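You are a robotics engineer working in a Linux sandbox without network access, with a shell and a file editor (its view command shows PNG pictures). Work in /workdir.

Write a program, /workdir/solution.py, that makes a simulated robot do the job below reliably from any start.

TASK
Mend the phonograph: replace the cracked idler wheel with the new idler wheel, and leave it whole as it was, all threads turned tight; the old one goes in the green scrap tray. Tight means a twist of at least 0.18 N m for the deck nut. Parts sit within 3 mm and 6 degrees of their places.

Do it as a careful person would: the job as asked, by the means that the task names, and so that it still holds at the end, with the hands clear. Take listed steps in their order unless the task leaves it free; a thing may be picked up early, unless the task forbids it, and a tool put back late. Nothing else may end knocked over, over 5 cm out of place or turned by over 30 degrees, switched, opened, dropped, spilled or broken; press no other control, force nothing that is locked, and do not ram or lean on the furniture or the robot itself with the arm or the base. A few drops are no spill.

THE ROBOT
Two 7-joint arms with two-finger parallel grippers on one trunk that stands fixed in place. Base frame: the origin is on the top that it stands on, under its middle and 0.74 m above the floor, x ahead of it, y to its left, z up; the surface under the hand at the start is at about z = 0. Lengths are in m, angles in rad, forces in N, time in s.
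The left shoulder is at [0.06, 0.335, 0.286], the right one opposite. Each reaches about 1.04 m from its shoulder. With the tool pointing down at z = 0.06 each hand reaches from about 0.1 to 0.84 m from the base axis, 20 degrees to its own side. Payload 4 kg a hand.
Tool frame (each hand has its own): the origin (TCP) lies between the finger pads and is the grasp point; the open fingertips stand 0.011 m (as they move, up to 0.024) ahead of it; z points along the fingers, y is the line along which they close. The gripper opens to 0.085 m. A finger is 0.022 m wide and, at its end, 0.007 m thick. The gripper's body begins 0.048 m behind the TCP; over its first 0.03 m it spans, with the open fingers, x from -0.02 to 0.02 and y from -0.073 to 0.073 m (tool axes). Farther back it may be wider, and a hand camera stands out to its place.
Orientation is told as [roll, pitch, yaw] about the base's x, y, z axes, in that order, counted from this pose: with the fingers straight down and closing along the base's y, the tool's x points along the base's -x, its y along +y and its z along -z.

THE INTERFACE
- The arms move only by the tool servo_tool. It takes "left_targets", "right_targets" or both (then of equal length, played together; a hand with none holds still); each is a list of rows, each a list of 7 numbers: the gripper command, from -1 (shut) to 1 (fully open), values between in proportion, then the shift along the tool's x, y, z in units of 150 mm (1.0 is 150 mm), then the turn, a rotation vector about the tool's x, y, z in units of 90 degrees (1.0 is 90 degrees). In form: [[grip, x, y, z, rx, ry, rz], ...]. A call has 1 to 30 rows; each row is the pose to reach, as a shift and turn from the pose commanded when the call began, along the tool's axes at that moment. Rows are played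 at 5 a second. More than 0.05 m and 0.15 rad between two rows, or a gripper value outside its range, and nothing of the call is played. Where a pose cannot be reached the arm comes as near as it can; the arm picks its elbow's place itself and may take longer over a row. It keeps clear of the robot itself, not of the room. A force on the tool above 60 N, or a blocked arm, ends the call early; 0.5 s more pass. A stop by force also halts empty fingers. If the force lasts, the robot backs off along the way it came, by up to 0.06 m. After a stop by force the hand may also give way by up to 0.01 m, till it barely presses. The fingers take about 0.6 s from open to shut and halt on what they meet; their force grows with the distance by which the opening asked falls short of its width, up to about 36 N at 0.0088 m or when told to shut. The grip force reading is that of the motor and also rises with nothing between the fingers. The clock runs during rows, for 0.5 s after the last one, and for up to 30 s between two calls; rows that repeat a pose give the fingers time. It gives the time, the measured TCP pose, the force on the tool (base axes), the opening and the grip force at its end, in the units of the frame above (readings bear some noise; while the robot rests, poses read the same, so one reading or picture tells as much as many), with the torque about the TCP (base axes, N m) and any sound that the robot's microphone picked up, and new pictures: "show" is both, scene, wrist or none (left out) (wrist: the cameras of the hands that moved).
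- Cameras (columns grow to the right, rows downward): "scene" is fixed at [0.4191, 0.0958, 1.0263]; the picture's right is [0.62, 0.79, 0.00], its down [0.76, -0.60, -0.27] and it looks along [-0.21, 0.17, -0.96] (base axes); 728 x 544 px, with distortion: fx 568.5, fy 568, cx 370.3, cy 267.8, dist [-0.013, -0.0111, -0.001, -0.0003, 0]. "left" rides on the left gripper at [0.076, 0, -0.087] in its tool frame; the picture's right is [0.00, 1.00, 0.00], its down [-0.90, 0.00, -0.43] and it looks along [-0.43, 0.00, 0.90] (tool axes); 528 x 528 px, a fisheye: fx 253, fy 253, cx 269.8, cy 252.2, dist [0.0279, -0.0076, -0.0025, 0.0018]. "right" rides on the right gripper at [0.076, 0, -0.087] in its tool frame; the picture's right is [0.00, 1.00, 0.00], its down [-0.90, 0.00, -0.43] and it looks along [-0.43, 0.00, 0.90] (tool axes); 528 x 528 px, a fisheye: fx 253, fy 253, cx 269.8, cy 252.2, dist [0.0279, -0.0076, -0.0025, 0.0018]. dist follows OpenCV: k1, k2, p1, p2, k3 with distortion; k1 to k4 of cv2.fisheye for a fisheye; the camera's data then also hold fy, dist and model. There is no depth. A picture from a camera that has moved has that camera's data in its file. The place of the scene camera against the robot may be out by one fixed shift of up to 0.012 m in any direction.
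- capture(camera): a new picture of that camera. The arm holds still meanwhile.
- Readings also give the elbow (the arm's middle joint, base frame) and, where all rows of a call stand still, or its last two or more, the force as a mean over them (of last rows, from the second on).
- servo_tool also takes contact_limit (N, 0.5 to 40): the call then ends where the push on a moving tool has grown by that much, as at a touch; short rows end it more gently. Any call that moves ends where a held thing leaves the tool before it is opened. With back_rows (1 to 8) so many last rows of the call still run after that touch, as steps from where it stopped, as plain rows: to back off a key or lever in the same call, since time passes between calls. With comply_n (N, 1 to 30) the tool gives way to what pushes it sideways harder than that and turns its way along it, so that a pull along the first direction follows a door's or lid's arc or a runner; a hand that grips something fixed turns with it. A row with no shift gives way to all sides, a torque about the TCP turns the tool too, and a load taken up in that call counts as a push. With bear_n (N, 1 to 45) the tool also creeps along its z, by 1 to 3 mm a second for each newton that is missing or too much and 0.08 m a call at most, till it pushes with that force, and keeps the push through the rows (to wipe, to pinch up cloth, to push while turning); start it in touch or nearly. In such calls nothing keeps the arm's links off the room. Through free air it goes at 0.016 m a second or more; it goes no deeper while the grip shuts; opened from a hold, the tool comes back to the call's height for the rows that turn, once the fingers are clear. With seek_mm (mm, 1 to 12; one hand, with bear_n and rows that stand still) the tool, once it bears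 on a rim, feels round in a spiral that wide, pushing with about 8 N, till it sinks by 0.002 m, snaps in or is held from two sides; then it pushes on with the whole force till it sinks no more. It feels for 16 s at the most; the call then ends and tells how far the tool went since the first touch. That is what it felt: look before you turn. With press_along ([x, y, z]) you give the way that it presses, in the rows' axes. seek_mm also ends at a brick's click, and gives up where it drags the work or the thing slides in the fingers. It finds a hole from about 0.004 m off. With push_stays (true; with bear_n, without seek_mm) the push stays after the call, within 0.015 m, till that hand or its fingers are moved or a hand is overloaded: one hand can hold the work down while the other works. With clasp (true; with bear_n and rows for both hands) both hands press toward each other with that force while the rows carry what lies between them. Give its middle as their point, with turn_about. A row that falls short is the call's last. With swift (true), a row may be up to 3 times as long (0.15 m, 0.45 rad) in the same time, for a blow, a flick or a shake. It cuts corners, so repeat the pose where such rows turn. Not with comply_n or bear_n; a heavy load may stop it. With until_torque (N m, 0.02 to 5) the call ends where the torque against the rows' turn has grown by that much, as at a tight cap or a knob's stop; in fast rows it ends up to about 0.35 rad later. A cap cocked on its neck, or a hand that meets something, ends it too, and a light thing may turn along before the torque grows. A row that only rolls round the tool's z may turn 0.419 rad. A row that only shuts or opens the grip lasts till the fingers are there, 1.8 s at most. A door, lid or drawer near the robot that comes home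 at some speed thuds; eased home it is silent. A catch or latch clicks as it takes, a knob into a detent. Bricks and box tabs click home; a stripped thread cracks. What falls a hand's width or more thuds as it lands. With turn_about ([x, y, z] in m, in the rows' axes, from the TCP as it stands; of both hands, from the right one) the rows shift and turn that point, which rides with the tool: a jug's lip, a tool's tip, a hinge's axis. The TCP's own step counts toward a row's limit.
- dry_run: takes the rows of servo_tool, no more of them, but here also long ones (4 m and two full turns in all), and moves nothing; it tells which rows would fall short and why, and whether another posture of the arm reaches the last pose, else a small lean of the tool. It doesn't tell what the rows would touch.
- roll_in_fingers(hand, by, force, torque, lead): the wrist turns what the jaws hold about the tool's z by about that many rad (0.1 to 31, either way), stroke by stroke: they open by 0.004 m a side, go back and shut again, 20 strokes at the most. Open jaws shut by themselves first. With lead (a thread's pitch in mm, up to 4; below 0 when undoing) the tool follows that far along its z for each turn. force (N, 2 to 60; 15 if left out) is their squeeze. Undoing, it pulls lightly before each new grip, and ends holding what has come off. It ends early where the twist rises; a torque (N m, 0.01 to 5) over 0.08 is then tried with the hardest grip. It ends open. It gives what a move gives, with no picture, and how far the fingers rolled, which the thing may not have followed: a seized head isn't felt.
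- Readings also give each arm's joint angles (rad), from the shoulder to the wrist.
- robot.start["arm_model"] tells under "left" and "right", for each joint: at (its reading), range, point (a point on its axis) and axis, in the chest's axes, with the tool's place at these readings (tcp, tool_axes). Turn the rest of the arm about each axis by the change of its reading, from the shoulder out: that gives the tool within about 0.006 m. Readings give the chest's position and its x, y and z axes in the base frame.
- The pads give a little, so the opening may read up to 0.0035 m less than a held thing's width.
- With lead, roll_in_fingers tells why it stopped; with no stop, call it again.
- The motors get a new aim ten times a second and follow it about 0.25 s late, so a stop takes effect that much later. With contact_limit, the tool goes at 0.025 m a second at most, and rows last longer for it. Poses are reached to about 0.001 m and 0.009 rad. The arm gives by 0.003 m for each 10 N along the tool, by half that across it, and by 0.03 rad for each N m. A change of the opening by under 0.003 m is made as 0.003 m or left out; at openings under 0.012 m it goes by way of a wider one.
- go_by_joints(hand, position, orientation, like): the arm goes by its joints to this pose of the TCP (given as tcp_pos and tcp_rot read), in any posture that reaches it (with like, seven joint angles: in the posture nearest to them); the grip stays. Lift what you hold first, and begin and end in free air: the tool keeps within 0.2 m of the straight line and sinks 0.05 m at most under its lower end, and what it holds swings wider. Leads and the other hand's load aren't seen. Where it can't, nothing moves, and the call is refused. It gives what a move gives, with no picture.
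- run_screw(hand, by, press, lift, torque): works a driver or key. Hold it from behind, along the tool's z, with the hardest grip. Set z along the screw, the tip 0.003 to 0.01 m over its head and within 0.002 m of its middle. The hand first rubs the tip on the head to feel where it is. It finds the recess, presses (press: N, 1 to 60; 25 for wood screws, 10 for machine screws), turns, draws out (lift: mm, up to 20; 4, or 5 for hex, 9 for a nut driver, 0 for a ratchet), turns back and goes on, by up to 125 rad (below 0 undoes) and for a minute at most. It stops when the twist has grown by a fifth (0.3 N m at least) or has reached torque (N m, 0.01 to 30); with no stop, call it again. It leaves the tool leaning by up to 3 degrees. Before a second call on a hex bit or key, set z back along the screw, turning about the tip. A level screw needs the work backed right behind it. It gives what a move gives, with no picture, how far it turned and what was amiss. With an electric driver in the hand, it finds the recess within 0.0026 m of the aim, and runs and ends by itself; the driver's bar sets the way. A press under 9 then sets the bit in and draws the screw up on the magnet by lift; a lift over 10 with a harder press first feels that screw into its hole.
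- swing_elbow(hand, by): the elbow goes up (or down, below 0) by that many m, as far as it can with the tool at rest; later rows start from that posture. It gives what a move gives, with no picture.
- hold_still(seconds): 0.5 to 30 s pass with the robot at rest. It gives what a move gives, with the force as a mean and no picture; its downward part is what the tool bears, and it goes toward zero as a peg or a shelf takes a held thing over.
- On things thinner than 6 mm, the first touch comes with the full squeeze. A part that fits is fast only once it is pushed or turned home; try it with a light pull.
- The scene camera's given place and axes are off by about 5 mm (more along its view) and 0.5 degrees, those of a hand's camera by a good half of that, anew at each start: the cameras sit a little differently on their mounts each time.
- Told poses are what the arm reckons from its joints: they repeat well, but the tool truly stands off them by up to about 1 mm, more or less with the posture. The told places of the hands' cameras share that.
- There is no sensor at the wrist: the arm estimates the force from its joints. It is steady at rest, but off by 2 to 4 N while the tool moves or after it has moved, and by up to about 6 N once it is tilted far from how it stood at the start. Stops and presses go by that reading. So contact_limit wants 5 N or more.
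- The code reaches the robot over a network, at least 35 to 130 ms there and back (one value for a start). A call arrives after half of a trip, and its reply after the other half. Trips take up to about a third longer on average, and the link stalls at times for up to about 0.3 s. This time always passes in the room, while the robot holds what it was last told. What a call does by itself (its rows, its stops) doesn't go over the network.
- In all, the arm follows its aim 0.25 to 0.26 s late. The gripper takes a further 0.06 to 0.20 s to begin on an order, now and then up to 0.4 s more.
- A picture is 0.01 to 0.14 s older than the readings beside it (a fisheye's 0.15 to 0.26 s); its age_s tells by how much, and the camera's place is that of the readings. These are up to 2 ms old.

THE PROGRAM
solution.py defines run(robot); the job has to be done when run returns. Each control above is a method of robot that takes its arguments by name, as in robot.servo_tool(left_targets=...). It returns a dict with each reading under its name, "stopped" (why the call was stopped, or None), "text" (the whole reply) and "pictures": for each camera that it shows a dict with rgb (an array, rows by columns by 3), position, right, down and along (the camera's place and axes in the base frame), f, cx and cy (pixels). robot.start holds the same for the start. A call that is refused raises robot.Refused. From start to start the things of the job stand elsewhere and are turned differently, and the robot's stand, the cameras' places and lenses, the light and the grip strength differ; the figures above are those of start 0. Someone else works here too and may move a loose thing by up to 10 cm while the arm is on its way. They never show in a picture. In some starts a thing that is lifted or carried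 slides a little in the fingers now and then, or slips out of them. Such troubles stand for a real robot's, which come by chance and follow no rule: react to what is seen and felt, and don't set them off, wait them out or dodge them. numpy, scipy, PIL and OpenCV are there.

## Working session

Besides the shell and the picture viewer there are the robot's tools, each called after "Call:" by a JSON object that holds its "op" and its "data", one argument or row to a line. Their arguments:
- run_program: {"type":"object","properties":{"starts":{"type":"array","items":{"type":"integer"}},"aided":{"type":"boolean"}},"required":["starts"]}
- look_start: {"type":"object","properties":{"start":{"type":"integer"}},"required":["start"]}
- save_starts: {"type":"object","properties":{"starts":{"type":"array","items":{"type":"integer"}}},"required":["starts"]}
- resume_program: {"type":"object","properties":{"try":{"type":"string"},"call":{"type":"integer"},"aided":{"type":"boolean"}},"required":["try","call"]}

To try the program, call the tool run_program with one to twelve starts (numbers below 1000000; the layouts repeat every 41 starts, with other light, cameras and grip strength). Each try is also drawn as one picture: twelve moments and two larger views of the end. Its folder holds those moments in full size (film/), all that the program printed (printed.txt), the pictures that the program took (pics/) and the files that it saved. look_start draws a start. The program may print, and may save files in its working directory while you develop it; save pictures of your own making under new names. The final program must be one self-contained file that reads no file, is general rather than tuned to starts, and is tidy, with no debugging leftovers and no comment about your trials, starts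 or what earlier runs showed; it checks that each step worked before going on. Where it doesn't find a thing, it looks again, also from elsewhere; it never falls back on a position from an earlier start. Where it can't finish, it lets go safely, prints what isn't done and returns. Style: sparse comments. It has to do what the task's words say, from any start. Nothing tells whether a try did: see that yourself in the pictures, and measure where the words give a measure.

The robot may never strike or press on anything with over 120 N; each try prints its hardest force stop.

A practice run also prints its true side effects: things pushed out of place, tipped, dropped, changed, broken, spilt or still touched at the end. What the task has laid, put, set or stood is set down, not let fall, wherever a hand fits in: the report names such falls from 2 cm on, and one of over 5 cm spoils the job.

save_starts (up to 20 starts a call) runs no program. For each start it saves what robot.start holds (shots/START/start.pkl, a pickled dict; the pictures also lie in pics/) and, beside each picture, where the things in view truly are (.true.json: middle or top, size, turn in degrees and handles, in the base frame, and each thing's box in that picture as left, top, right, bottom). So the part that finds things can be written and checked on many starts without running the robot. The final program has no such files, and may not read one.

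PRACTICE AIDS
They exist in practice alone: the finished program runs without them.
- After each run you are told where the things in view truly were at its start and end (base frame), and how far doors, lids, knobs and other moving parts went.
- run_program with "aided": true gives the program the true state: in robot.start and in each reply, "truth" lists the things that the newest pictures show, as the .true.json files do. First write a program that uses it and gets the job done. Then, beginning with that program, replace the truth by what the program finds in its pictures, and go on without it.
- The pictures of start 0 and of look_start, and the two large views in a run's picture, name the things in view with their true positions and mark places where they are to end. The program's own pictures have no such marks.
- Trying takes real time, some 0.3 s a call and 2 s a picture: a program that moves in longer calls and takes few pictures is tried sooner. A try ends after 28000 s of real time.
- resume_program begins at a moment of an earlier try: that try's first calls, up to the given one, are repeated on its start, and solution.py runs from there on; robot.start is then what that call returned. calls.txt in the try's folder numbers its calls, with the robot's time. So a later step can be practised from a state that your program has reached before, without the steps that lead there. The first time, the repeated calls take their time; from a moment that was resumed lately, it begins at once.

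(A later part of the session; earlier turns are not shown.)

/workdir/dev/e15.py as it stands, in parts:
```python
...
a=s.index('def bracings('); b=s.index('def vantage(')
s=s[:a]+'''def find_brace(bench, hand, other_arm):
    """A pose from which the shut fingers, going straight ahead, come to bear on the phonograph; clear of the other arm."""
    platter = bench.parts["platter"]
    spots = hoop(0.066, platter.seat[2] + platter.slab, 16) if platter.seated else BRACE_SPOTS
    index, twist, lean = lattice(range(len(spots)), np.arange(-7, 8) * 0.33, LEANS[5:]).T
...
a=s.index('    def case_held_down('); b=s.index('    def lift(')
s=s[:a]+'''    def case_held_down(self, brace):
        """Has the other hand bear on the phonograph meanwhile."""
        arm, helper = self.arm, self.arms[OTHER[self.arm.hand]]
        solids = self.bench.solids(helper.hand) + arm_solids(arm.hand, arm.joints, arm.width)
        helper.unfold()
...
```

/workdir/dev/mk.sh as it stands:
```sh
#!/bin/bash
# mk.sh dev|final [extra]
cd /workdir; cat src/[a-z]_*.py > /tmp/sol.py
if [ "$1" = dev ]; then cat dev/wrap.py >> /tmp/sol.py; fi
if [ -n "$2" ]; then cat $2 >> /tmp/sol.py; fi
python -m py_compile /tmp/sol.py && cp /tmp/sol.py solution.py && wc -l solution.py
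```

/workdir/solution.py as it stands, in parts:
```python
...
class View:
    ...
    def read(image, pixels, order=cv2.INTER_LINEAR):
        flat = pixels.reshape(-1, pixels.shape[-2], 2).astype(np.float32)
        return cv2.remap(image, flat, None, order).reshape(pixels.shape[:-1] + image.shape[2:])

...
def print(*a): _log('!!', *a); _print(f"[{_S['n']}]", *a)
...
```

```bash
cd /workdir; dev/mk.sh final; cat > dev/unused.py <<'E'
import ast,collections,re,sys
src=open('/workdir/solution.py').read(); t=ast.parse(src)
loads=collections.Counter(n.id for n in ast.walk(t) if isinstance(n,ast.Name) and isinstance(n.ctx,ast.Load))
attrs=collections.Counter(n.attr for n in ast.walk(t) if isinstance(n,ast.Attribute) and isinstance(n.ctx,ast.Load))
for n in t.body:
    names=[]
    if isinstance(n,(ast.FunctionDef,ast.ClassDef)): names=[n.name]
    if isinstance(n,ast.Assign): names=[x.id for tg in n.targets for x in ast.walk(tg) if isinstance(x,ast.Name)]
    if isinstance(n,(ast.Import,ast.ImportFrom)): names=[a.asname or a.name for a in n.names]
    for x in names:
        if not loads[x]: print('unused global',x)
    if isinstance(n,ast.ClassDef):
        for m in n.body:
            if isinstance(m,ast.FunctionDef) and not attrs[m.name] and not m.name.startswith('__'): print('unused method',n.name,m.name)
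            if isinstance(m,ast.AnnAssign) and not attrs[m.target.id]: print('unused field',n.name,m.target.id)
for n in ast.walk(t):
    if isinstance(n,ast.Attribute) and isinstance(n.ctx,ast.Store) and not attrs[n.attr]: print('unread attr',n.attr,n.lineno)
    if isinstance(n,ast.FunctionDef):
        st={x.id for x in ast.walk(n) if isinstance(x,ast.Name) and isinstance(x.ctx,ast.Store)}|{a.arg for a in n.args.args}
        ld={x.id for x in ast.walk(n) if isinstance(x,ast.Name) and isinstance(x.ctx,ast.Load)}
        for x in st-ld-{'_','self'}: print('unused local',n.name,x)
import builtins
defined=set(dir(builtins))|{x.id for x in ast.walk(t) if isinstance(x,ast.Name) and isinstance(x.ctx,ast.Store)}|{a.arg for x in ast.walk(t) if isinstance(x,ast.arguments) for a in x.args+x.kwonlyargs+[y for y in (x.vararg,x.kwarg) if y]}|{x.name for x in ast.walk(t) if isinstance(x,(ast.FunctionDef,ast.ClassDef,ast.ExceptHandler))}|{a.asname or a.name for x in ast.walk(t) if isinstance(x,(ast.Import,ast.ImportFrom)) for a in x.names}
print('undefined',set(loads)-defined)
print('longest',max(map(len,src.splitlines())), sum(len(l)>130 for l in src.splitlines()))
for tone in re.findall(r'^\s+"(\w+)": ',src,re.M): print(tone, src.count('"%s"'%tone)+src.count('"not %s"'%tone), end='; ')
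E
python dev/unused.py
```

```text
1709 solution.py
unused global run
undefined set()
longest 135 10
wood 9; table 8; plain 8; pale 6; dark 2; red 3; green 3; yellow 6; blue 2; 
```

Call:
{"op": "run_program", "data": {
  "starts": [71,72,73,74,76,77,78,80,41,44,45,47]
}}

```text
start 71: the program ran to its end; ended at 883 s after 427 calls; force stops 0; side effects: none; picture: runs/023_start71/film.png
truly, at the start (base frame, m): phonograph case middle [0.437, 0.152, 0.053], turned -157.0 degrees; new idler wheel middle [0.653, 0.183, 0.009], turned 82.0 degrees; deck plate middle [0.462, 0.157, 0.064], turned -157.0 degrees; turntable platter middle [0.462, 0.157, 0.079], turned -157.0 degrees; singles adaptor ring middle [0.462, 0.157, 0.086], turned -157.0 degrees; deck nut middle [0.572, 0.121, 0.067], turned -157.0 degrees; deck nut middle [0.352, 0.194, 0.067], turned -157.0 degrees; spindle cap middle [0.462, 0.157, 0.104], turned -157.0 degrees; green scrap tray top [0.137, 0.034, 0.004], turned -11.0 degrees; leaflet middle [0.507, -0.279, 0.133], turned -180.0 degrees; scrap tray middle [0.137, 0.034, 0.011], turned 169.0 degrees
truly, at the end (base frame, m): phonograph case middle [0.437, 0.152, 0.053], turned -157.0 degrees; deck plate middle [0.462, 0.158, 0.064], turned -156.0 degrees; turntable platter middle [0.461, 0.158, 0.079], turned -155.0 degrees; singles adaptor ring middle [0.461, 0.157, 0.086], turned -157.0 degrees; deck nut middle [0.572, 0.122, 0.067], turned 9.0 degrees; deck nut middle [0.352, 0.194, 0.066], turned 12.0 degrees; spindle cap middle [0.462, 0.158, 0.104], turned -156.0 degrees; cracked idler wheel middle [0.139, 0.034, 0.013], turned -165.0 degrees; green scrap tray top [0.137, 0.034, 0.004], turned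 -11.0 degrees

start 72: the program ran to its end; ended at 977 s after 458 calls; force stops 0; side effects: none; picture: runs/023_start72/film.png
truly, at the start (base frame, m): phonograph case middle [0.474, 0.037, 0.053], turned 157.0 degrees; new idler wheel middle [0.715, -0.098, 0.009], turned -75.0 degrees; deck plate middle [0.495, 0.023, 0.064], turned 157.0 degrees; turntable platter middle [0.495, 0.023, 0.079], turned 157.0 degrees; singles adaptor ring middle [0.495, 0.023, 0.086], turned 157.0 degrees; deck nut middle [0.544, -0.083, 0.067], turned 157.0 degrees; deck nut middle [0.445, 0.128, 0.067], turned 157.0 degrees; spindle cap middle [0.495, 0.023, 0.104], turned 157.0 degrees; green scrap tray top [0.129, 0.064, 0.004], turned 30.0 degrees; leaflet middle [0.481, -0.35, 0.133], turned 168.0 degrees; scrap tray middle [0.129, 0.064, 0.011], turned -150.0 degrees
truly, at the end (base frame, m): phonograph case middle [0.473, 0.037, 0.053], turned 157.0 degrees; deck plate middle [0.495, 0.022, 0.064], turned 156.0 degrees; turntable platter middle [0.495, 0.022, 0.079], turned 156.0 degrees; singles adaptor ring middle [0.495, 0.022, 0.086], turned 156.0 degrees; deck nut middle [0.544, -0.083, 0.067], turned -43.0 degrees; deck nut middle [0.445, 0.128, 0.067], turned -44.0 degrees; spindle cap middle [0.494, 0.023, 0.104], turned 156.0 degrees; cracked idler wheel middle [0.134, 0.063, 0.013], turned 90.0 degrees; green scrap tray top [0.129, 0.064, 0.004], turned 30.0 degrees

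start 73: the program ran to its end; ended at 1002 s after 502 calls; force stops 0; side effects: none; picture: runs/023_start73/film.png
truly, at the start (base frame, m): phonograph case middle [0.424, 0.009, 0.053], turned 140.0 degrees; new idler wheel middle [0.678, 0.167, 0.009], turned 120.0 degrees; deck plate middle [0.439, -0.011, 0.064], turned 140.0 degrees; turntable platter middle [0.439, -0.011, 0.079], turned 140.0 degrees; singles adaptor ring middle [0.439, -0.011, 0.086], turned 140.0 degrees; deck nut middle [0.456, -0.126, 0.067], turned 140.0 degrees; deck nut middle [0.423, 0.104, 0.067], turned 140.0 degrees; spindle cap middle [0.439, -0.011, 0.104], turned 140.0 degrees; green scrap tray top [0.147, 0.036, 0.004], turned -6.0 degrees; leaflet middle [0.512, -0.3, 0.133], turned -177.0 degrees; scrap tray middle [0.147, 0.036, 0.011], turned 174.0 degrees
truly, at the end (base frame, m): phonograph case middle [0.423, 0.008, 0.053], turned 140.0 degrees; new idler wheel middle [0.399, 0.023, 0.034], turned 79.0 degrees; deck plate middle [0.44, -0.011, 0.064], turned 139.0 degrees; turntable platter middle [0.44, -0.011, 0.079], turned 139.0 degrees; singles adaptor ring middle [0.44, -0.011, 0.086], turned 140.0 degrees; idler keeper cap middle [0.399, 0.023, 0.049], turned 139.0 degrees; deck nut middle [0.456, -0.127, 0.066], turned -72.0 degrees; deck nut middle [0.423, 0.103, 0.067], turned -54.0 degrees; spindle cap middle [0.439, -0.012, 0.104], turned 140.0 degrees; cracked idler wheel middle [0.147, 0.039, 0.013], turned -156.0 degrees; green scrap tray top [0.147, 0.036, 0.004], turned -6.0 degrees; leaflet middle [0.512, -0.3, 0.133], turned -177.0 degrees

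start 74: the program ran to its end; ended at 913 s after 464 calls; force stops 0; side effects: none; picture: runs/023_start74/film.png
truly, at the start (base frame, m): phonograph case middle [0.426, 0.069, 0.053], turned -147.0 degrees; new idler wheel middle [0.535, -0.143, 0.009], turned 72.0 degrees; deck plate middle [0.45, 0.079, 0.064], turned -147.0 degrees; turntable platter middle [0.45, 0.079, 0.079], turned -147.0 degrees; singles adaptor ring middle [0.45, 0.079, 0.086], turned -147.0 degrees; deck nut middle [0.565, 0.062, 0.067], turned -147.0 degrees; deck nut middle [0.335, 0.095, 0.067], turned -147.0 degrees; spindle cap middle [0.45, 0.079, 0.104], turned -147.0 degrees; green scrap tray top [0.151, 0.026, 0.004], turned -11.0 degrees; leaflet middle [0.427, -0.338, 0.133], turned 175.0 degrees; scrap tray middle [0.151, 0.026, 0.011], turned 169.0 degrees
truly, at the end (base frame, m): phonograph case middle [0.425, 0.07, 0.053], turned -146.0 degrees; deck plate middle [0.45, 0.079, 0.064], turned -146.0 degrees; turntable platter middle [0.449, 0.08, 0.079], turned -147.0 degrees; singles adaptor ring middle [0.449, 0.08, 0.086], turned -147.0 degrees; deck nut middle [0.564, 0.064, 0.067], turned 13.0 degrees; deck nut middle [0.334, 0.096, 0.066], turned 0.0 degrees; spindle cap middle [0.449, 0.08, 0.104], turned -146.0 degrees; cracked idler wheel middle [0.154, 0.026, 0.013], turned 169.0 degrees; green scrap tray top [0.151, 0.026, 0.004], turned -11.0 degrees
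Trying again: the deck plate is not where it was.
Trying again: the deck plate is not where it was.
Trying again: the front nut had to be sought.
Trying again: the front nut had to be sought.

start 76: the program ran to its end; ended at 909 s after 433 calls; force stops 0; side effects: none; picture: runs/023_start76/film.png
truly, at the start (base frame, m): phonograph case middle [0.349, 0.125, 0.053], turned -171.0 degrees; new idler wheel middle [0.633, 0.184, 0.009], turned -148.0 degrees; deck plate middle [0.374, 0.124, 0.064], turned -171.0 degrees; turntable platter middle [0.374, 0.124, 0.079], turned -171.0 degrees; singles adaptor ring middle [0.374, 0.124, 0.086], turned -171.0 degrees; deck nut middle [0.473, 0.062, 0.067], turned -171.0 degrees; deck nut middle [0.276, 0.187, 0.067], turned -171.0 degrees; spindle cap middle [0.374, 0.124, 0.104], turned -171.0 degrees; green scrap tray top [0.105, 0.169, 0.004], turned 17.0 degrees; leaflet middle [0.419, -0.197, 0.133], turned -166.0 degrees
truly, at the end (base frame, m): phonograph case middle [0.349, 0.126, 0.053], turned -171.0 degrees; deck plate middle [0.375, 0.125, 0.064], turned -171.0 degrees; turntable platter middle [0.374, 0.124, 0.079], turned -171.0 degrees; singles adaptor ring middle [0.375, 0.125, 0.086], turned -170.0 degrees; deck nut middle [0.473, 0.062, 0.067], turned -21.0 degrees; deck nut middle [0.276, 0.187, 0.067], turned -39.0 degrees; spindle cap middle [0.374, 0.125, 0.104], turned -171.0 degrees; cracked idler wheel middle [0.106, 0.166, 0.013], turned -179.0 degrees; green scrap tray top [0.105, 0.169, 0.004], turned 17.0 degrees

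start 77: the program ran to its end; ended at 903 s after 458 calls; force stops 0; side effects: none; picture: runs/023_start77/film.png
truly, at the start (base frame, m): phonograph case middle [0.438, 0.167, 0.053], turned 154.0 degrees; new idler wheel middle [0.401, -0.073, 0.009], turned -145.0 degrees; deck plate middle [0.458, 0.152, 0.064], turned 154.0 degrees; turntable platter middle [0.458, 0.152, 0.079], turned 154.0 degrees; singles adaptor ring middle [0.458, 0.152, 0.086], turned 154.0 degrees; deck nut middle [0.502, 0.045, 0.067], turned 154.0 degrees; deck nut middle [0.414, 0.259, 0.067], turned 154.0 degrees; spindle cap middle [0.458, 0.152, 0.104], turned 154.0 degrees; green scrap tray top [0.153, 0.148, 0.004], turned -2.0 degrees; leaflet middle [0.467, -0.24, 0.133], turned -180.0 degrees; scrap tray middle [0.153, 0.148, 0.011], turned 178.0 degrees
truly, at the end (base frame, m): phonograph case middle [0.436, 0.167, 0.053], turned 154.0 degrees; deck plate middle [0.456, 0.152, 0.064], turned 154.0 degrees; turntable platter middle [0.456, 0.152, 0.079], turned 153.0 degrees; singles adaptor ring middle [0.456, 0.151, 0.086], turned 168.0 degrees; deck nut middle [0.501, 0.044, 0.067], turned -38.0 degrees; deck nut middle [0.412, 0.259, 0.066], turned -74.0 degrees; spindle cap middle [0.456, 0.151, 0.104], turned 153.0 degrees; cracked idler wheel middle [0.154, 0.149, 0.013], turned -141.0 degrees; green scrap tray top [0.153, 0.148, 0.004], turned -2.0 degrees
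Trying again: the fingers missed the adaptor ring.
Trying again: the adaptor ring is not where it was.

start 78: the program ran to its end; ended at 857 s after 439 calls; force stops 0; side effects: none; picture: runs/023_start78/film.png
truly, at the start (base frame, m): phonograph case middle [0.432, 0.202, 0.053], turned 175.0 degrees; new idler wheel middle [0.731, 0.072, 0.009], turned -87.0 degrees; deck plate middle [0.457, 0.195, 0.064], turned 175.0 degrees; turntable platter middle [0.457, 0.195, 0.079], turned 175.0 degrees; singles adaptor ring middle [0.457, 0.195, 0.086], turned 175.0 degrees; deck nut middle [0.537, 0.111, 0.067], turned 175.0 degrees; deck nut middle [0.377, 0.279, 0.067], turned 175.0 degrees; spindle cap middle [0.457, 0.195, 0.104], turned 175.0 degrees; green scrap tray top [0.163, 0.015, 0.004], turned 9.0 degrees; leaflet middle [0.374, -0.284, 0.133], turned 179.0 degrees; scrap tray middle [0.163, 0.015, 0.011], turned -171.0 degrees
truly, at the end (base frame, m): phonograph case middle [0.432, 0.202, 0.053], turned 175.0 degrees; deck plate middle [0.458, 0.195, 0.064], turned 175.0 degrees; turntable platter middle [0.457, 0.195, 0.079], turned 175.0 degrees; singles adaptor ring middle [0.458, 0.194, 0.086], turned 175.0 degrees; deck nut middle [0.537, 0.111, 0.066], turned -32.0 degrees; deck nut middle [0.376, 0.279, 0.066], turned -28.0 degrees; spindle cap middle [0.457, 0.195, 0.104], turned 176.0 degrees; cracked idler wheel middle [0.165, 0.013, 0.013], turned 139.0 degrees; green scrap tray top [0.163, 0.015, 0.004], turned 9.0 degrees

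start 80: the program ran to its end; ended at 901 s after 466 calls; force stops 0; side effects: none; picture: runs/023_start80/film.png
truly, at the start (base frame, m): phonograph case middle [0.435, 0.194, 0.053], turned -170.0 degrees; new idler wheel middle [0.56, -0.096, 0.009], turned -60.0 degrees; deck plate middle [0.46, 0.193, 0.064], turned -170.0 degrees; turntable platter middle [0.46, 0.193, 0.079], turned -170.0 degrees; singles adaptor ring middle [0.46, 0.193, 0.086], turned -170.0 degrees; deck nut middle [0.56, 0.132, 0.067], turned -170.0 degrees; deck nut middle [0.361, 0.254, 0.067], turned -170.0 degrees; spindle cap middle [0.461, 0.193, 0.104], turned -170.0 degrees; green scrap tray top [0.2, 0.021, 0.004], turned 0.0 degrees; leaflet middle [0.498, -0.269, 0.133], turned -177.0 degrees; scrap tray middle [0.2, 0.021, 0.011], turned -180.0 degrees
truly, at the end (base frame, m): phonograph case middle [0.434, 0.193, 0.053], turned -169.0 degrees; deck plate middle [0.46, 0.192, 0.064], turned -169.0 degrees; turntable platter middle [0.46, 0.192, 0.079], turned -169.0 degrees; singles adaptor ring middle [0.459, 0.192, 0.086], turned -169.0 degrees; deck nut middle [0.559, 0.133, 0.067], turned -28.0 degrees; deck nut middle [0.36, 0.252, 0.066], turned -19.0 degrees; spindle cap middle [0.46, 0.192, 0.104], turned -170.0 degrees; cracked idler wheel middle [0.2, 0.018, 0.013], turned 149.0 degrees; green scrap tray top [0.2, 0.021, 0.004], turned 0.0 degrees
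Trying again: the platter is no longer in the hand.
Trying again: the platter is no longer in the hand.

start 41: the program ran to its end; ended at 907 s after 437 calls; force stops 0; side effects: none; picture: runs/023_start41/film.png
truly, at the start (base frame, m): phonograph case middle [0.301, 0.177, 0.053], turned 66.0 degrees; new idler wheel middle [0.053, -0.089, 0.009], turned 9.0 degrees; deck plate middle [0.286, 0.156, 0.064], turned 66.0 degrees; turntable platter middle [0.286, 0.156, 0.079], turned 66.0 degrees; singles adaptor ring middle [0.286, 0.156, 0.086], turned 66.0 degrees; deck nut middle [0.18, 0.108, 0.067], turned 66.0 degrees; deck nut middle [0.391, 0.205, 0.067], turned 66.0 degrees; spindle cap middle [0.286, 0.156, 0.104], turned 66.0 degrees; green scrap tray top [0.223, 0.446, 0.004], turned -87.0 degrees; scrap tray middle [0.223, 0.446, 0.011], turned 93.0 degrees
truly, at the end (base frame, m): phonograph case middle [0.3, 0.177, 0.053], turned 66.0 degrees; deck plate middle [0.286, 0.157, 0.064], turned 66.0 degrees; turntable platter middle [0.285, 0.156, 0.079], turned 66.0 degrees; singles adaptor ring middle [0.285, 0.156, 0.086], turned 66.0 degrees; deck nut middle [0.18, 0.108, 0.067], turned -157.0 degrees; deck nut middle [0.391, 0.205, 0.066], turned -146.0 degrees; spindle cap middle [0.285, 0.156, 0.104], turned 68.0 degrees; cracked idler wheel middle [0.225, 0.441, 0.013], turned 59.0 degrees; green scrap tray top [0.223, 0.446, 0.004], turned -87.0 degrees

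start 44: the program ran to its end; ended at 894 s after 455 calls; force stops 0; side effects: none; picture: runs/023_start44/film.png
truly, at the start (base frame, m): phonograph case middle [0.392, 0.161, 0.053], turned -170.0 degrees; new idler wheel middle [0.591, 0.03, 0.009], turned 20.0 degrees; deck plate middle [0.417, 0.161, 0.064], turned -170.0 degrees; turntable platter middle [0.417, 0.161, 0.079], turned -170.0 degrees; singles adaptor ring middle [0.417, 0.161, 0.086], turned -170.0 degrees; deck nut middle [0.516, 0.1, 0.067], turned -170.0 degrees; deck nut middle [0.318, 0.222, 0.067], turned -170.0 degrees; spindle cap middle [0.417, 0.161, 0.104], turned -170.0 degrees; green scrap tray top [0.132, 0.0, 0.004], turned -5.0 degrees; leaflet middle [0.523, -0.249, 0.133], turned 164.0 degrees; scrap tray middle [0.132, 0.0, 0.011], turned 175.0 degrees
truly, at the end (base frame, m): phonograph case middle [0.392, 0.161, 0.053], turned -170.0 degrees; deck plate middle [0.417, 0.161, 0.064], turned -170.0 degrees; turntable platter middle [0.417, 0.161, 0.079], turned -170.0 degrees; singles adaptor ring middle [0.418, 0.16, 0.086], turned -170.0 degrees; deck nut middle [0.516, 0.1, 0.066], turned -34.0 degrees; deck nut middle [0.318, 0.222, 0.066], turned -31.0 degrees; spindle cap middle [0.417, 0.161, 0.104], turned -171.0 degrees; cracked idler wheel middle [0.134, 0.001, 0.013], turned 64.0 degrees; green scrap tray top [0.132, 0.0, 0.004], turned -5.0 degrees

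start 45: the program ran to its end; ended at 953 s after 458 calls; force stops 0; side effects: none; picture: runs/023_start45/film.png
truly, at the start (base frame, m): phonograph case middle [0.478, -0.055, 0.053], turned 170.0 degrees; new idler wheel middle [0.634, 0.128, 0.009], turned 150.0 degrees; deck plate middle [0.502, -0.064, 0.064], turned 170.0 degrees; turntable platter middle [0.502, -0.064, 0.079], turned 170.0 degrees; singles adaptor ring middle [0.502, -0.064, 0.086], turned 170.0 degrees; deck nut middle [0.574, -0.155, 0.067], turned 170.0 degrees; deck nut middle [0.43, 0.027, 0.067], turned 170.0 degrees; spindle cap middle [0.502, -0.064, 0.104], turned 170.0 degrees; green scrap tray top [0.359, 0.164, 0.004], turned -160.0 degrees; scrap tray middle [0.359, 0.164, 0.011], turned 20.0 degrees; leaflet middle [0.522, -0.302, 0.133], turned 178.0 degrees
truly, at the end (base frame, m): phonograph case middle [0.478, -0.055, 0.053], turned 170.0 degrees; deck plate middle [0.503, -0.065, 0.064], turned 170.0 degrees; turntable platter middle [0.503, -0.065, 0.079], turned 170.0 degrees; singles adaptor ring middle [0.503, -0.064, 0.086], turned 170.0 degrees; deck nut middle [0.574, -0.156, 0.066], turned -34.0 degrees; deck nut middle [0.43, 0.027, 0.066], turned -40.0 degrees; spindle cap middle [0.502, -0.065, 0.104], turned 171.0 degrees; cracked idler wheel middle [0.361, 0.164, 0.013], turned -160.0 degrees; green scrap tray top [0.359, 0.164, 0.004], turned -160.0 degrees; leaflet middle [0.522, -0.302, 0.133], turned 178.0 degrees

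start 47: the program ran to its end; ended at 1016 s after 481 calls; force stops 0; side effects: none; picture: runs/023_start47/film.png
truly, at the start (base frame, m): phonograph case middle [0.262, -0.138, 0.053], turned -92.0 degrees; new idler wheel middle [0.113, 0.177, 0.009], turned 125.0 degrees; deck plate middle [0.268, -0.114, 0.064], turned -92.0 degrees; turntable platter middle [0.268, -0.114, 0.079], turned -92.0 degrees; singles adaptor ring middle [0.268, -0.114, 0.086], turned -92.0 degrees; deck nut middle [0.348, -0.029, 0.067], turned -92.0 degrees; deck nut middle [0.188, -0.198, 0.067], turned -92.0 degrees; spindle cap middle [0.268, -0.114, 0.104], turned -92.0 degrees; green scrap tray top [0.315, -0.366, 0.004], turned 69.0 degrees; scrap tray middle [0.315, -0.366, 0.011], turned -111.0 degrees; leaflet middle [0.576, -0.238, 0.133], turned -71.0 degrees; parts bin middle [0.53, -0.65, 0.063], turned -90.0 degrees
truly, at the end (base frame, m): phonograph case middle [0.262, -0.139, 0.053], turned -92.0 degrees; deck plate middle [0.269, -0.115, 0.064], turned -92.0 degrees; turntable platter middle [0.268, -0.114, 0.079], turned -90.0 degrees; singles adaptor ring middle [0.267, -0.114, 0.086], turned -92.0 degrees; deck nut middle [0.349, -0.03, 0.066], turned 38.0 degrees; deck nut middle [0.188, -0.198, 0.066], turned 54.0 degrees; spindle cap middle [0.268, -0.114, 0.104], turned -93.0 degrees; cracked idler wheel middle [0.318, -0.366, 0.013], turned -157.0 degrees; green scrap tray top [0.315, -0.366, 0.004], turned 69.0 degrees
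```

View /workdir/runs/023_start77/film.png

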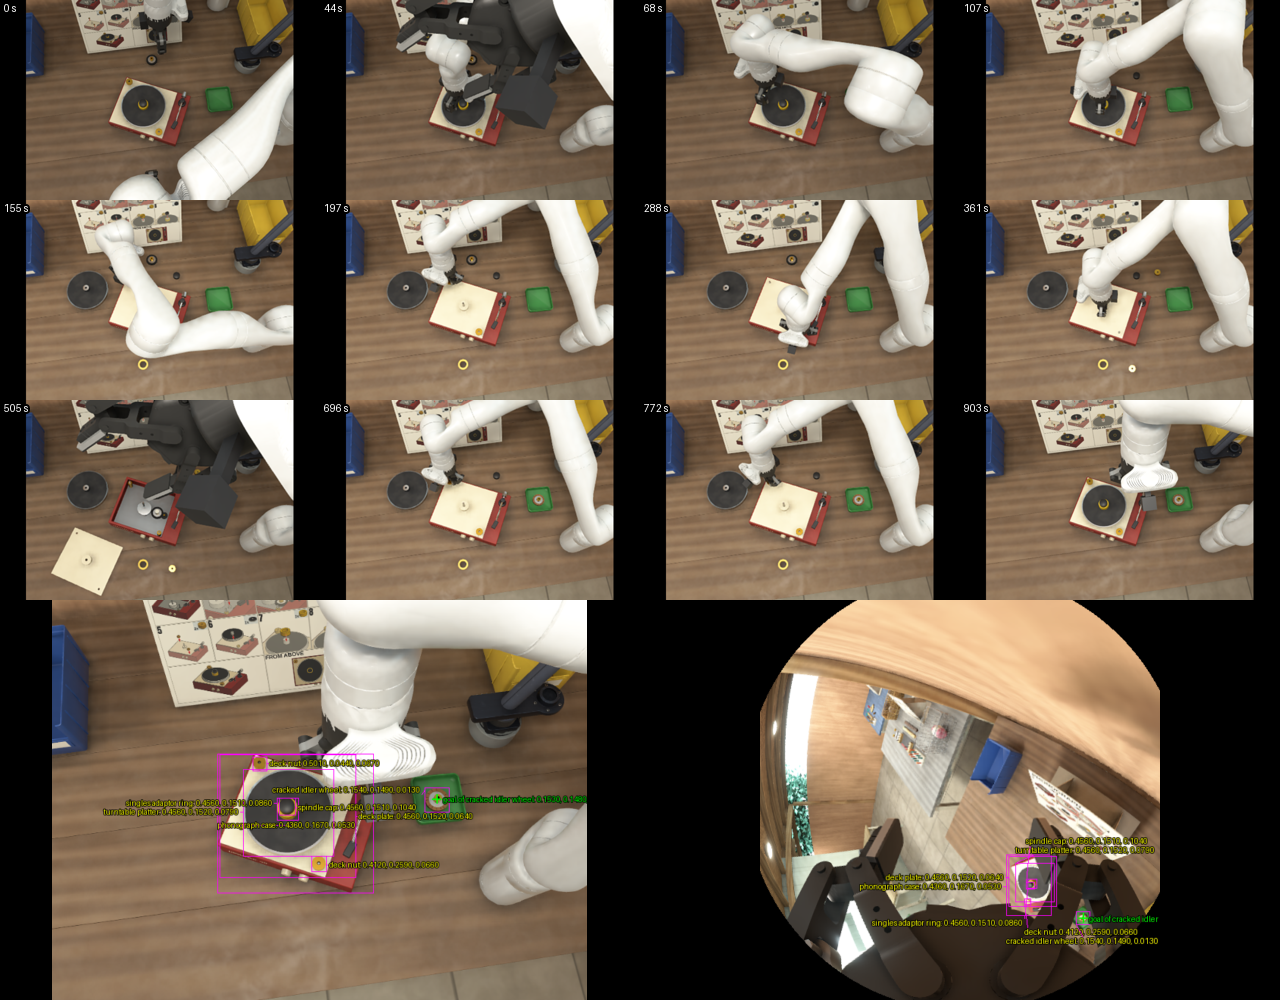

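```bash
cd /workdir; cp solution.py dev/final_v1.py; ls runs/023_start77 runs/023_start77/pics | head -80; head -c 3000 runs/023_start77/calls.txt; cat dev/tq.py
```

```text
runs/023_start77:
calls.txt
film
film.png
pics
printed.txt
solution.py

runs/023_start77/pics:
000_left.json
000_left.png
000_right.json
000_right.png
000_scene.json
000_scene.png
006_scene.json
006_scene.png
007_left.json
007_left.png
008_right.json
008_right.png
013_right.json
013_right.png
016_right.json
016_right.png
018_right.json
018_right.png
021_right.json
021_right.png
023_right.json
023_right.png
034_left.json
034_left.png
036_left.json
036_left.png
039_left.json
039_left.png
041_left.json
041_left.png
044_left.json
044_left.png
048_left.json
048_left.png
067_left.json
067_left.png
080_left.json
080_left.png
093_left.json
093_left.png
138_left.json
138_left.png
181_left.json
181_left.png
196_left.json
196_left.png
217_right.json
217_right.png
228_right.json
228_right.png
234_right.json
234_right.png
235_right.json
235_right.png
238_right.json
238_right.png
246_right.json
246_right.png
256_right.json
256_right.png
267_right.json
267_right.png
287_left.json
287_left.png
289_left.json
289_left.png
295_left.json
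295_left.png
306_left.json
306_left.png
313_left.json
1 1.0 s servo_tool
2 2.1 s servo_tool
3 14.9 s go_by_joints
4 18.0 s go_by_joints
5 18.1 s capture
6 18.1 s capture
7 18.2 s capture
8 22.0 s servo_tool
9 24.7 s go_by_joints
10 29.1 s servo_tool
11 29.2 s capture
12 31.3 s servo_tool
13 31.3 s capture
14 35.4 s servo_tool
15 35.4 s capture
16 37.3 s servo_tool
17 37.4 s capture
18 41.6 s servo_tool
19 41.7 s capture
20 44.3 s swing_elbow
21 50.9 s servo_tool
22 53.2 s servo_tool
23 56.1 s go_by_joints
24 58.8 s go_by_joints
25 61.1 s servo_tool
26 61.2 s capture
27 63.4 s servo_tool
28 63.5 s capture
29 67.8 s servo_tool
30 67.8 s capture
31 69.7 s servo_tool
32 69.8 s capture
33 74.0 s servo_tool
34 74.1 s capture
35 78.9 s swing_elbow
36 83.3 s servo_tool
37 83.3 s capture
38 84.8 s servo_tool
39 85.7 s servo_tool
40 86.7 s servo_tool
41 87.6 s servo_tool
42 88.5 s servo_tool
43 90.1 s servo_tool
44 91.6 s servo_tool
45 92.7 s servo_tool
46 94.1 s servo_tool
47 95.4 s servo_tool
48 98.4 s servo_tool
49 100.5 s servo_tool
50 101.5 s servo_tool
51 102.5 s servo_tool
52 105.7 s servo_tool
53 105.8 s capture
54 107.1 s servo_tool
55 108.7 s servo_tool
56 110.3 s servo_tool
57 111.9 s servo_tool
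58 115.0 s servo_tool
59 117.5 s servo_tool
60 118.5 s servo_tool
61 119.4 s servo_tool
62 122.7 s servo_tool
63 122.7 s capture
64 124.1 s servo_tool
65 125.0 s servo_tool
66 126.6 s servo_tool
67 127.7 s servo_tool
68 130.3 s servo_tool
69 133.8 s servo_tool
70 136.2 s servo_tool
71 137.1 s servo_tool
72 138.5 s servo_tool
73 144.1 s servo_tool
74 144.2 s capture
75 145.6 s servo_tool
76 146.6 s servo_tool
77 147.9 s servo_tool
78 151.6 s servo_tool
79 154.8 s servo_tool
80 157.8 s servo_tool
81 160.9 s servo_tool
82 164.0 s servo_tool
83 167.8 s servo_tool
84 171.0 s servo_tool
85 175.0 s servo_tool
86 178.1 s servo_tool
87 181.3 s servo_tool
88 184.5 s servo_tool
89 187.7 s servo_tool
90 190.8 s servo_tool
91 194.0 s servo_tool
92 197.1 s servo_tool
93 200.2 s servo_tool
94 203.4 s servo_tool
95 206.5 s servo_tool
96 209.7 s servo_tool
97 213.8 s servo_tool
98 216.8 s servo_tool
99 220.7 s servo_tool
100 223.7 s servo_tool
101 227.2 s servo_tool
102 231.1 s servo_tool
103 232.4 s servo_tool
104 234.3 s servo_tool
105 239.9 s servo_tool
106 242.3 s servo_tool
107 243.2 s servo_tool
108 244.2 s servo_tool
109 248.6 s servo_tool
110 248.7 s capture
111 250.1 s servo_tool
112 251.0 s servo_tool
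113 252.4 s servo_tool
114 255.8 s servo_tool
115 258.8 s servo_tool
116 262.1 s servo_tool
117 265.2 s servo_tool
118 268.4 s servo_tool
119 271.5 s servo_tool
120 274.5 s servo_tool
121 277.7 s servo_tool
122 280.9 s servo_tool
123 284.6 s servo_tool
124 287.6 s servo_tool
125 291.4 s servo_tool
126 294.6 s servo_tool
127 298.8 s servo_tool
128 302.0 s servo_tool
129 306.0 s servo_tool
130 309.2 s servo_tool
131 313.3 s servo_tool
132 316.5 s servo_tool
133 320.5 s servo_tool
134 323.7 s servo_tool
135 327.9 s servo_tool
136 331.2 s servo_tool
137 335.3 s servo_tool
138 338.5 s servo_tool
139 340.0 s servo_tool
140import sys,glob,re
for f in sorted(glob.glob(f'runs/{sys.argv[1]}_*/log.txt')):
    out=[];cur=[];base=None
    for l in open(f):
        m=re.search(r'^(\d+) \S+ (\S+) .* Tz (\S+) w (\S+) gf (\S+)',l)
        if not m: continue
        if 'tighten' in m.group(2): cur.append(float(m.group(3)))
        elif cur:
            if 'let_go' in m.group(2): out.append(f"{cur[-1]:.2f}-{cur[0]:.2f}={cur[-1]-cur[0]:.2f} (open {float(m.group(3)):.2f}) n{len(cur)}")
            cur=[]
    print(f.split('/')[1],' | '.join(out))
```

```bash
cd /workdir; ls runs/023_start77/pics/*.png | tail -12; cat runs/023_start77/printed.txt; python - <<'E'
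import glob,cv2,numpy as np
fs=sorted(glob.glob('runs/023_start77/pics/*.png'))[-8:]
im=[cv2.putText(cv2.resize(cv2.imread(f),(400,400)),f[-14:],(5,20),0,0.6,(0,255,255),2) for f in fs]
cv2.imwrite('pics/r77.png',np.vstack([np.hstack(im[:4]),np.hstack(im[4:])]))
E
```

```text
runs/023_start77/pics/313_left.png
runs/023_start77/pics/369_left.png
runs/023_start77/pics/379_left.png
runs/023_start77/pics/434_left.png
runs/023_start77/pics/436_left.png
runs/023_start77/pics/444_left.png
runs/023_start77/pics/452_left.png
runs/023_start77/pics/461_left.png
runs/023_start77/pics/465_left.png
runs/023_start77/pics/475_left.png
runs/023_start77/pics/483_left.png
runs/023_start77/pics/490_left.png
Trying again: the fingers missed the adaptor ring.
Trying again: the adaptor ring is not where it was.
```

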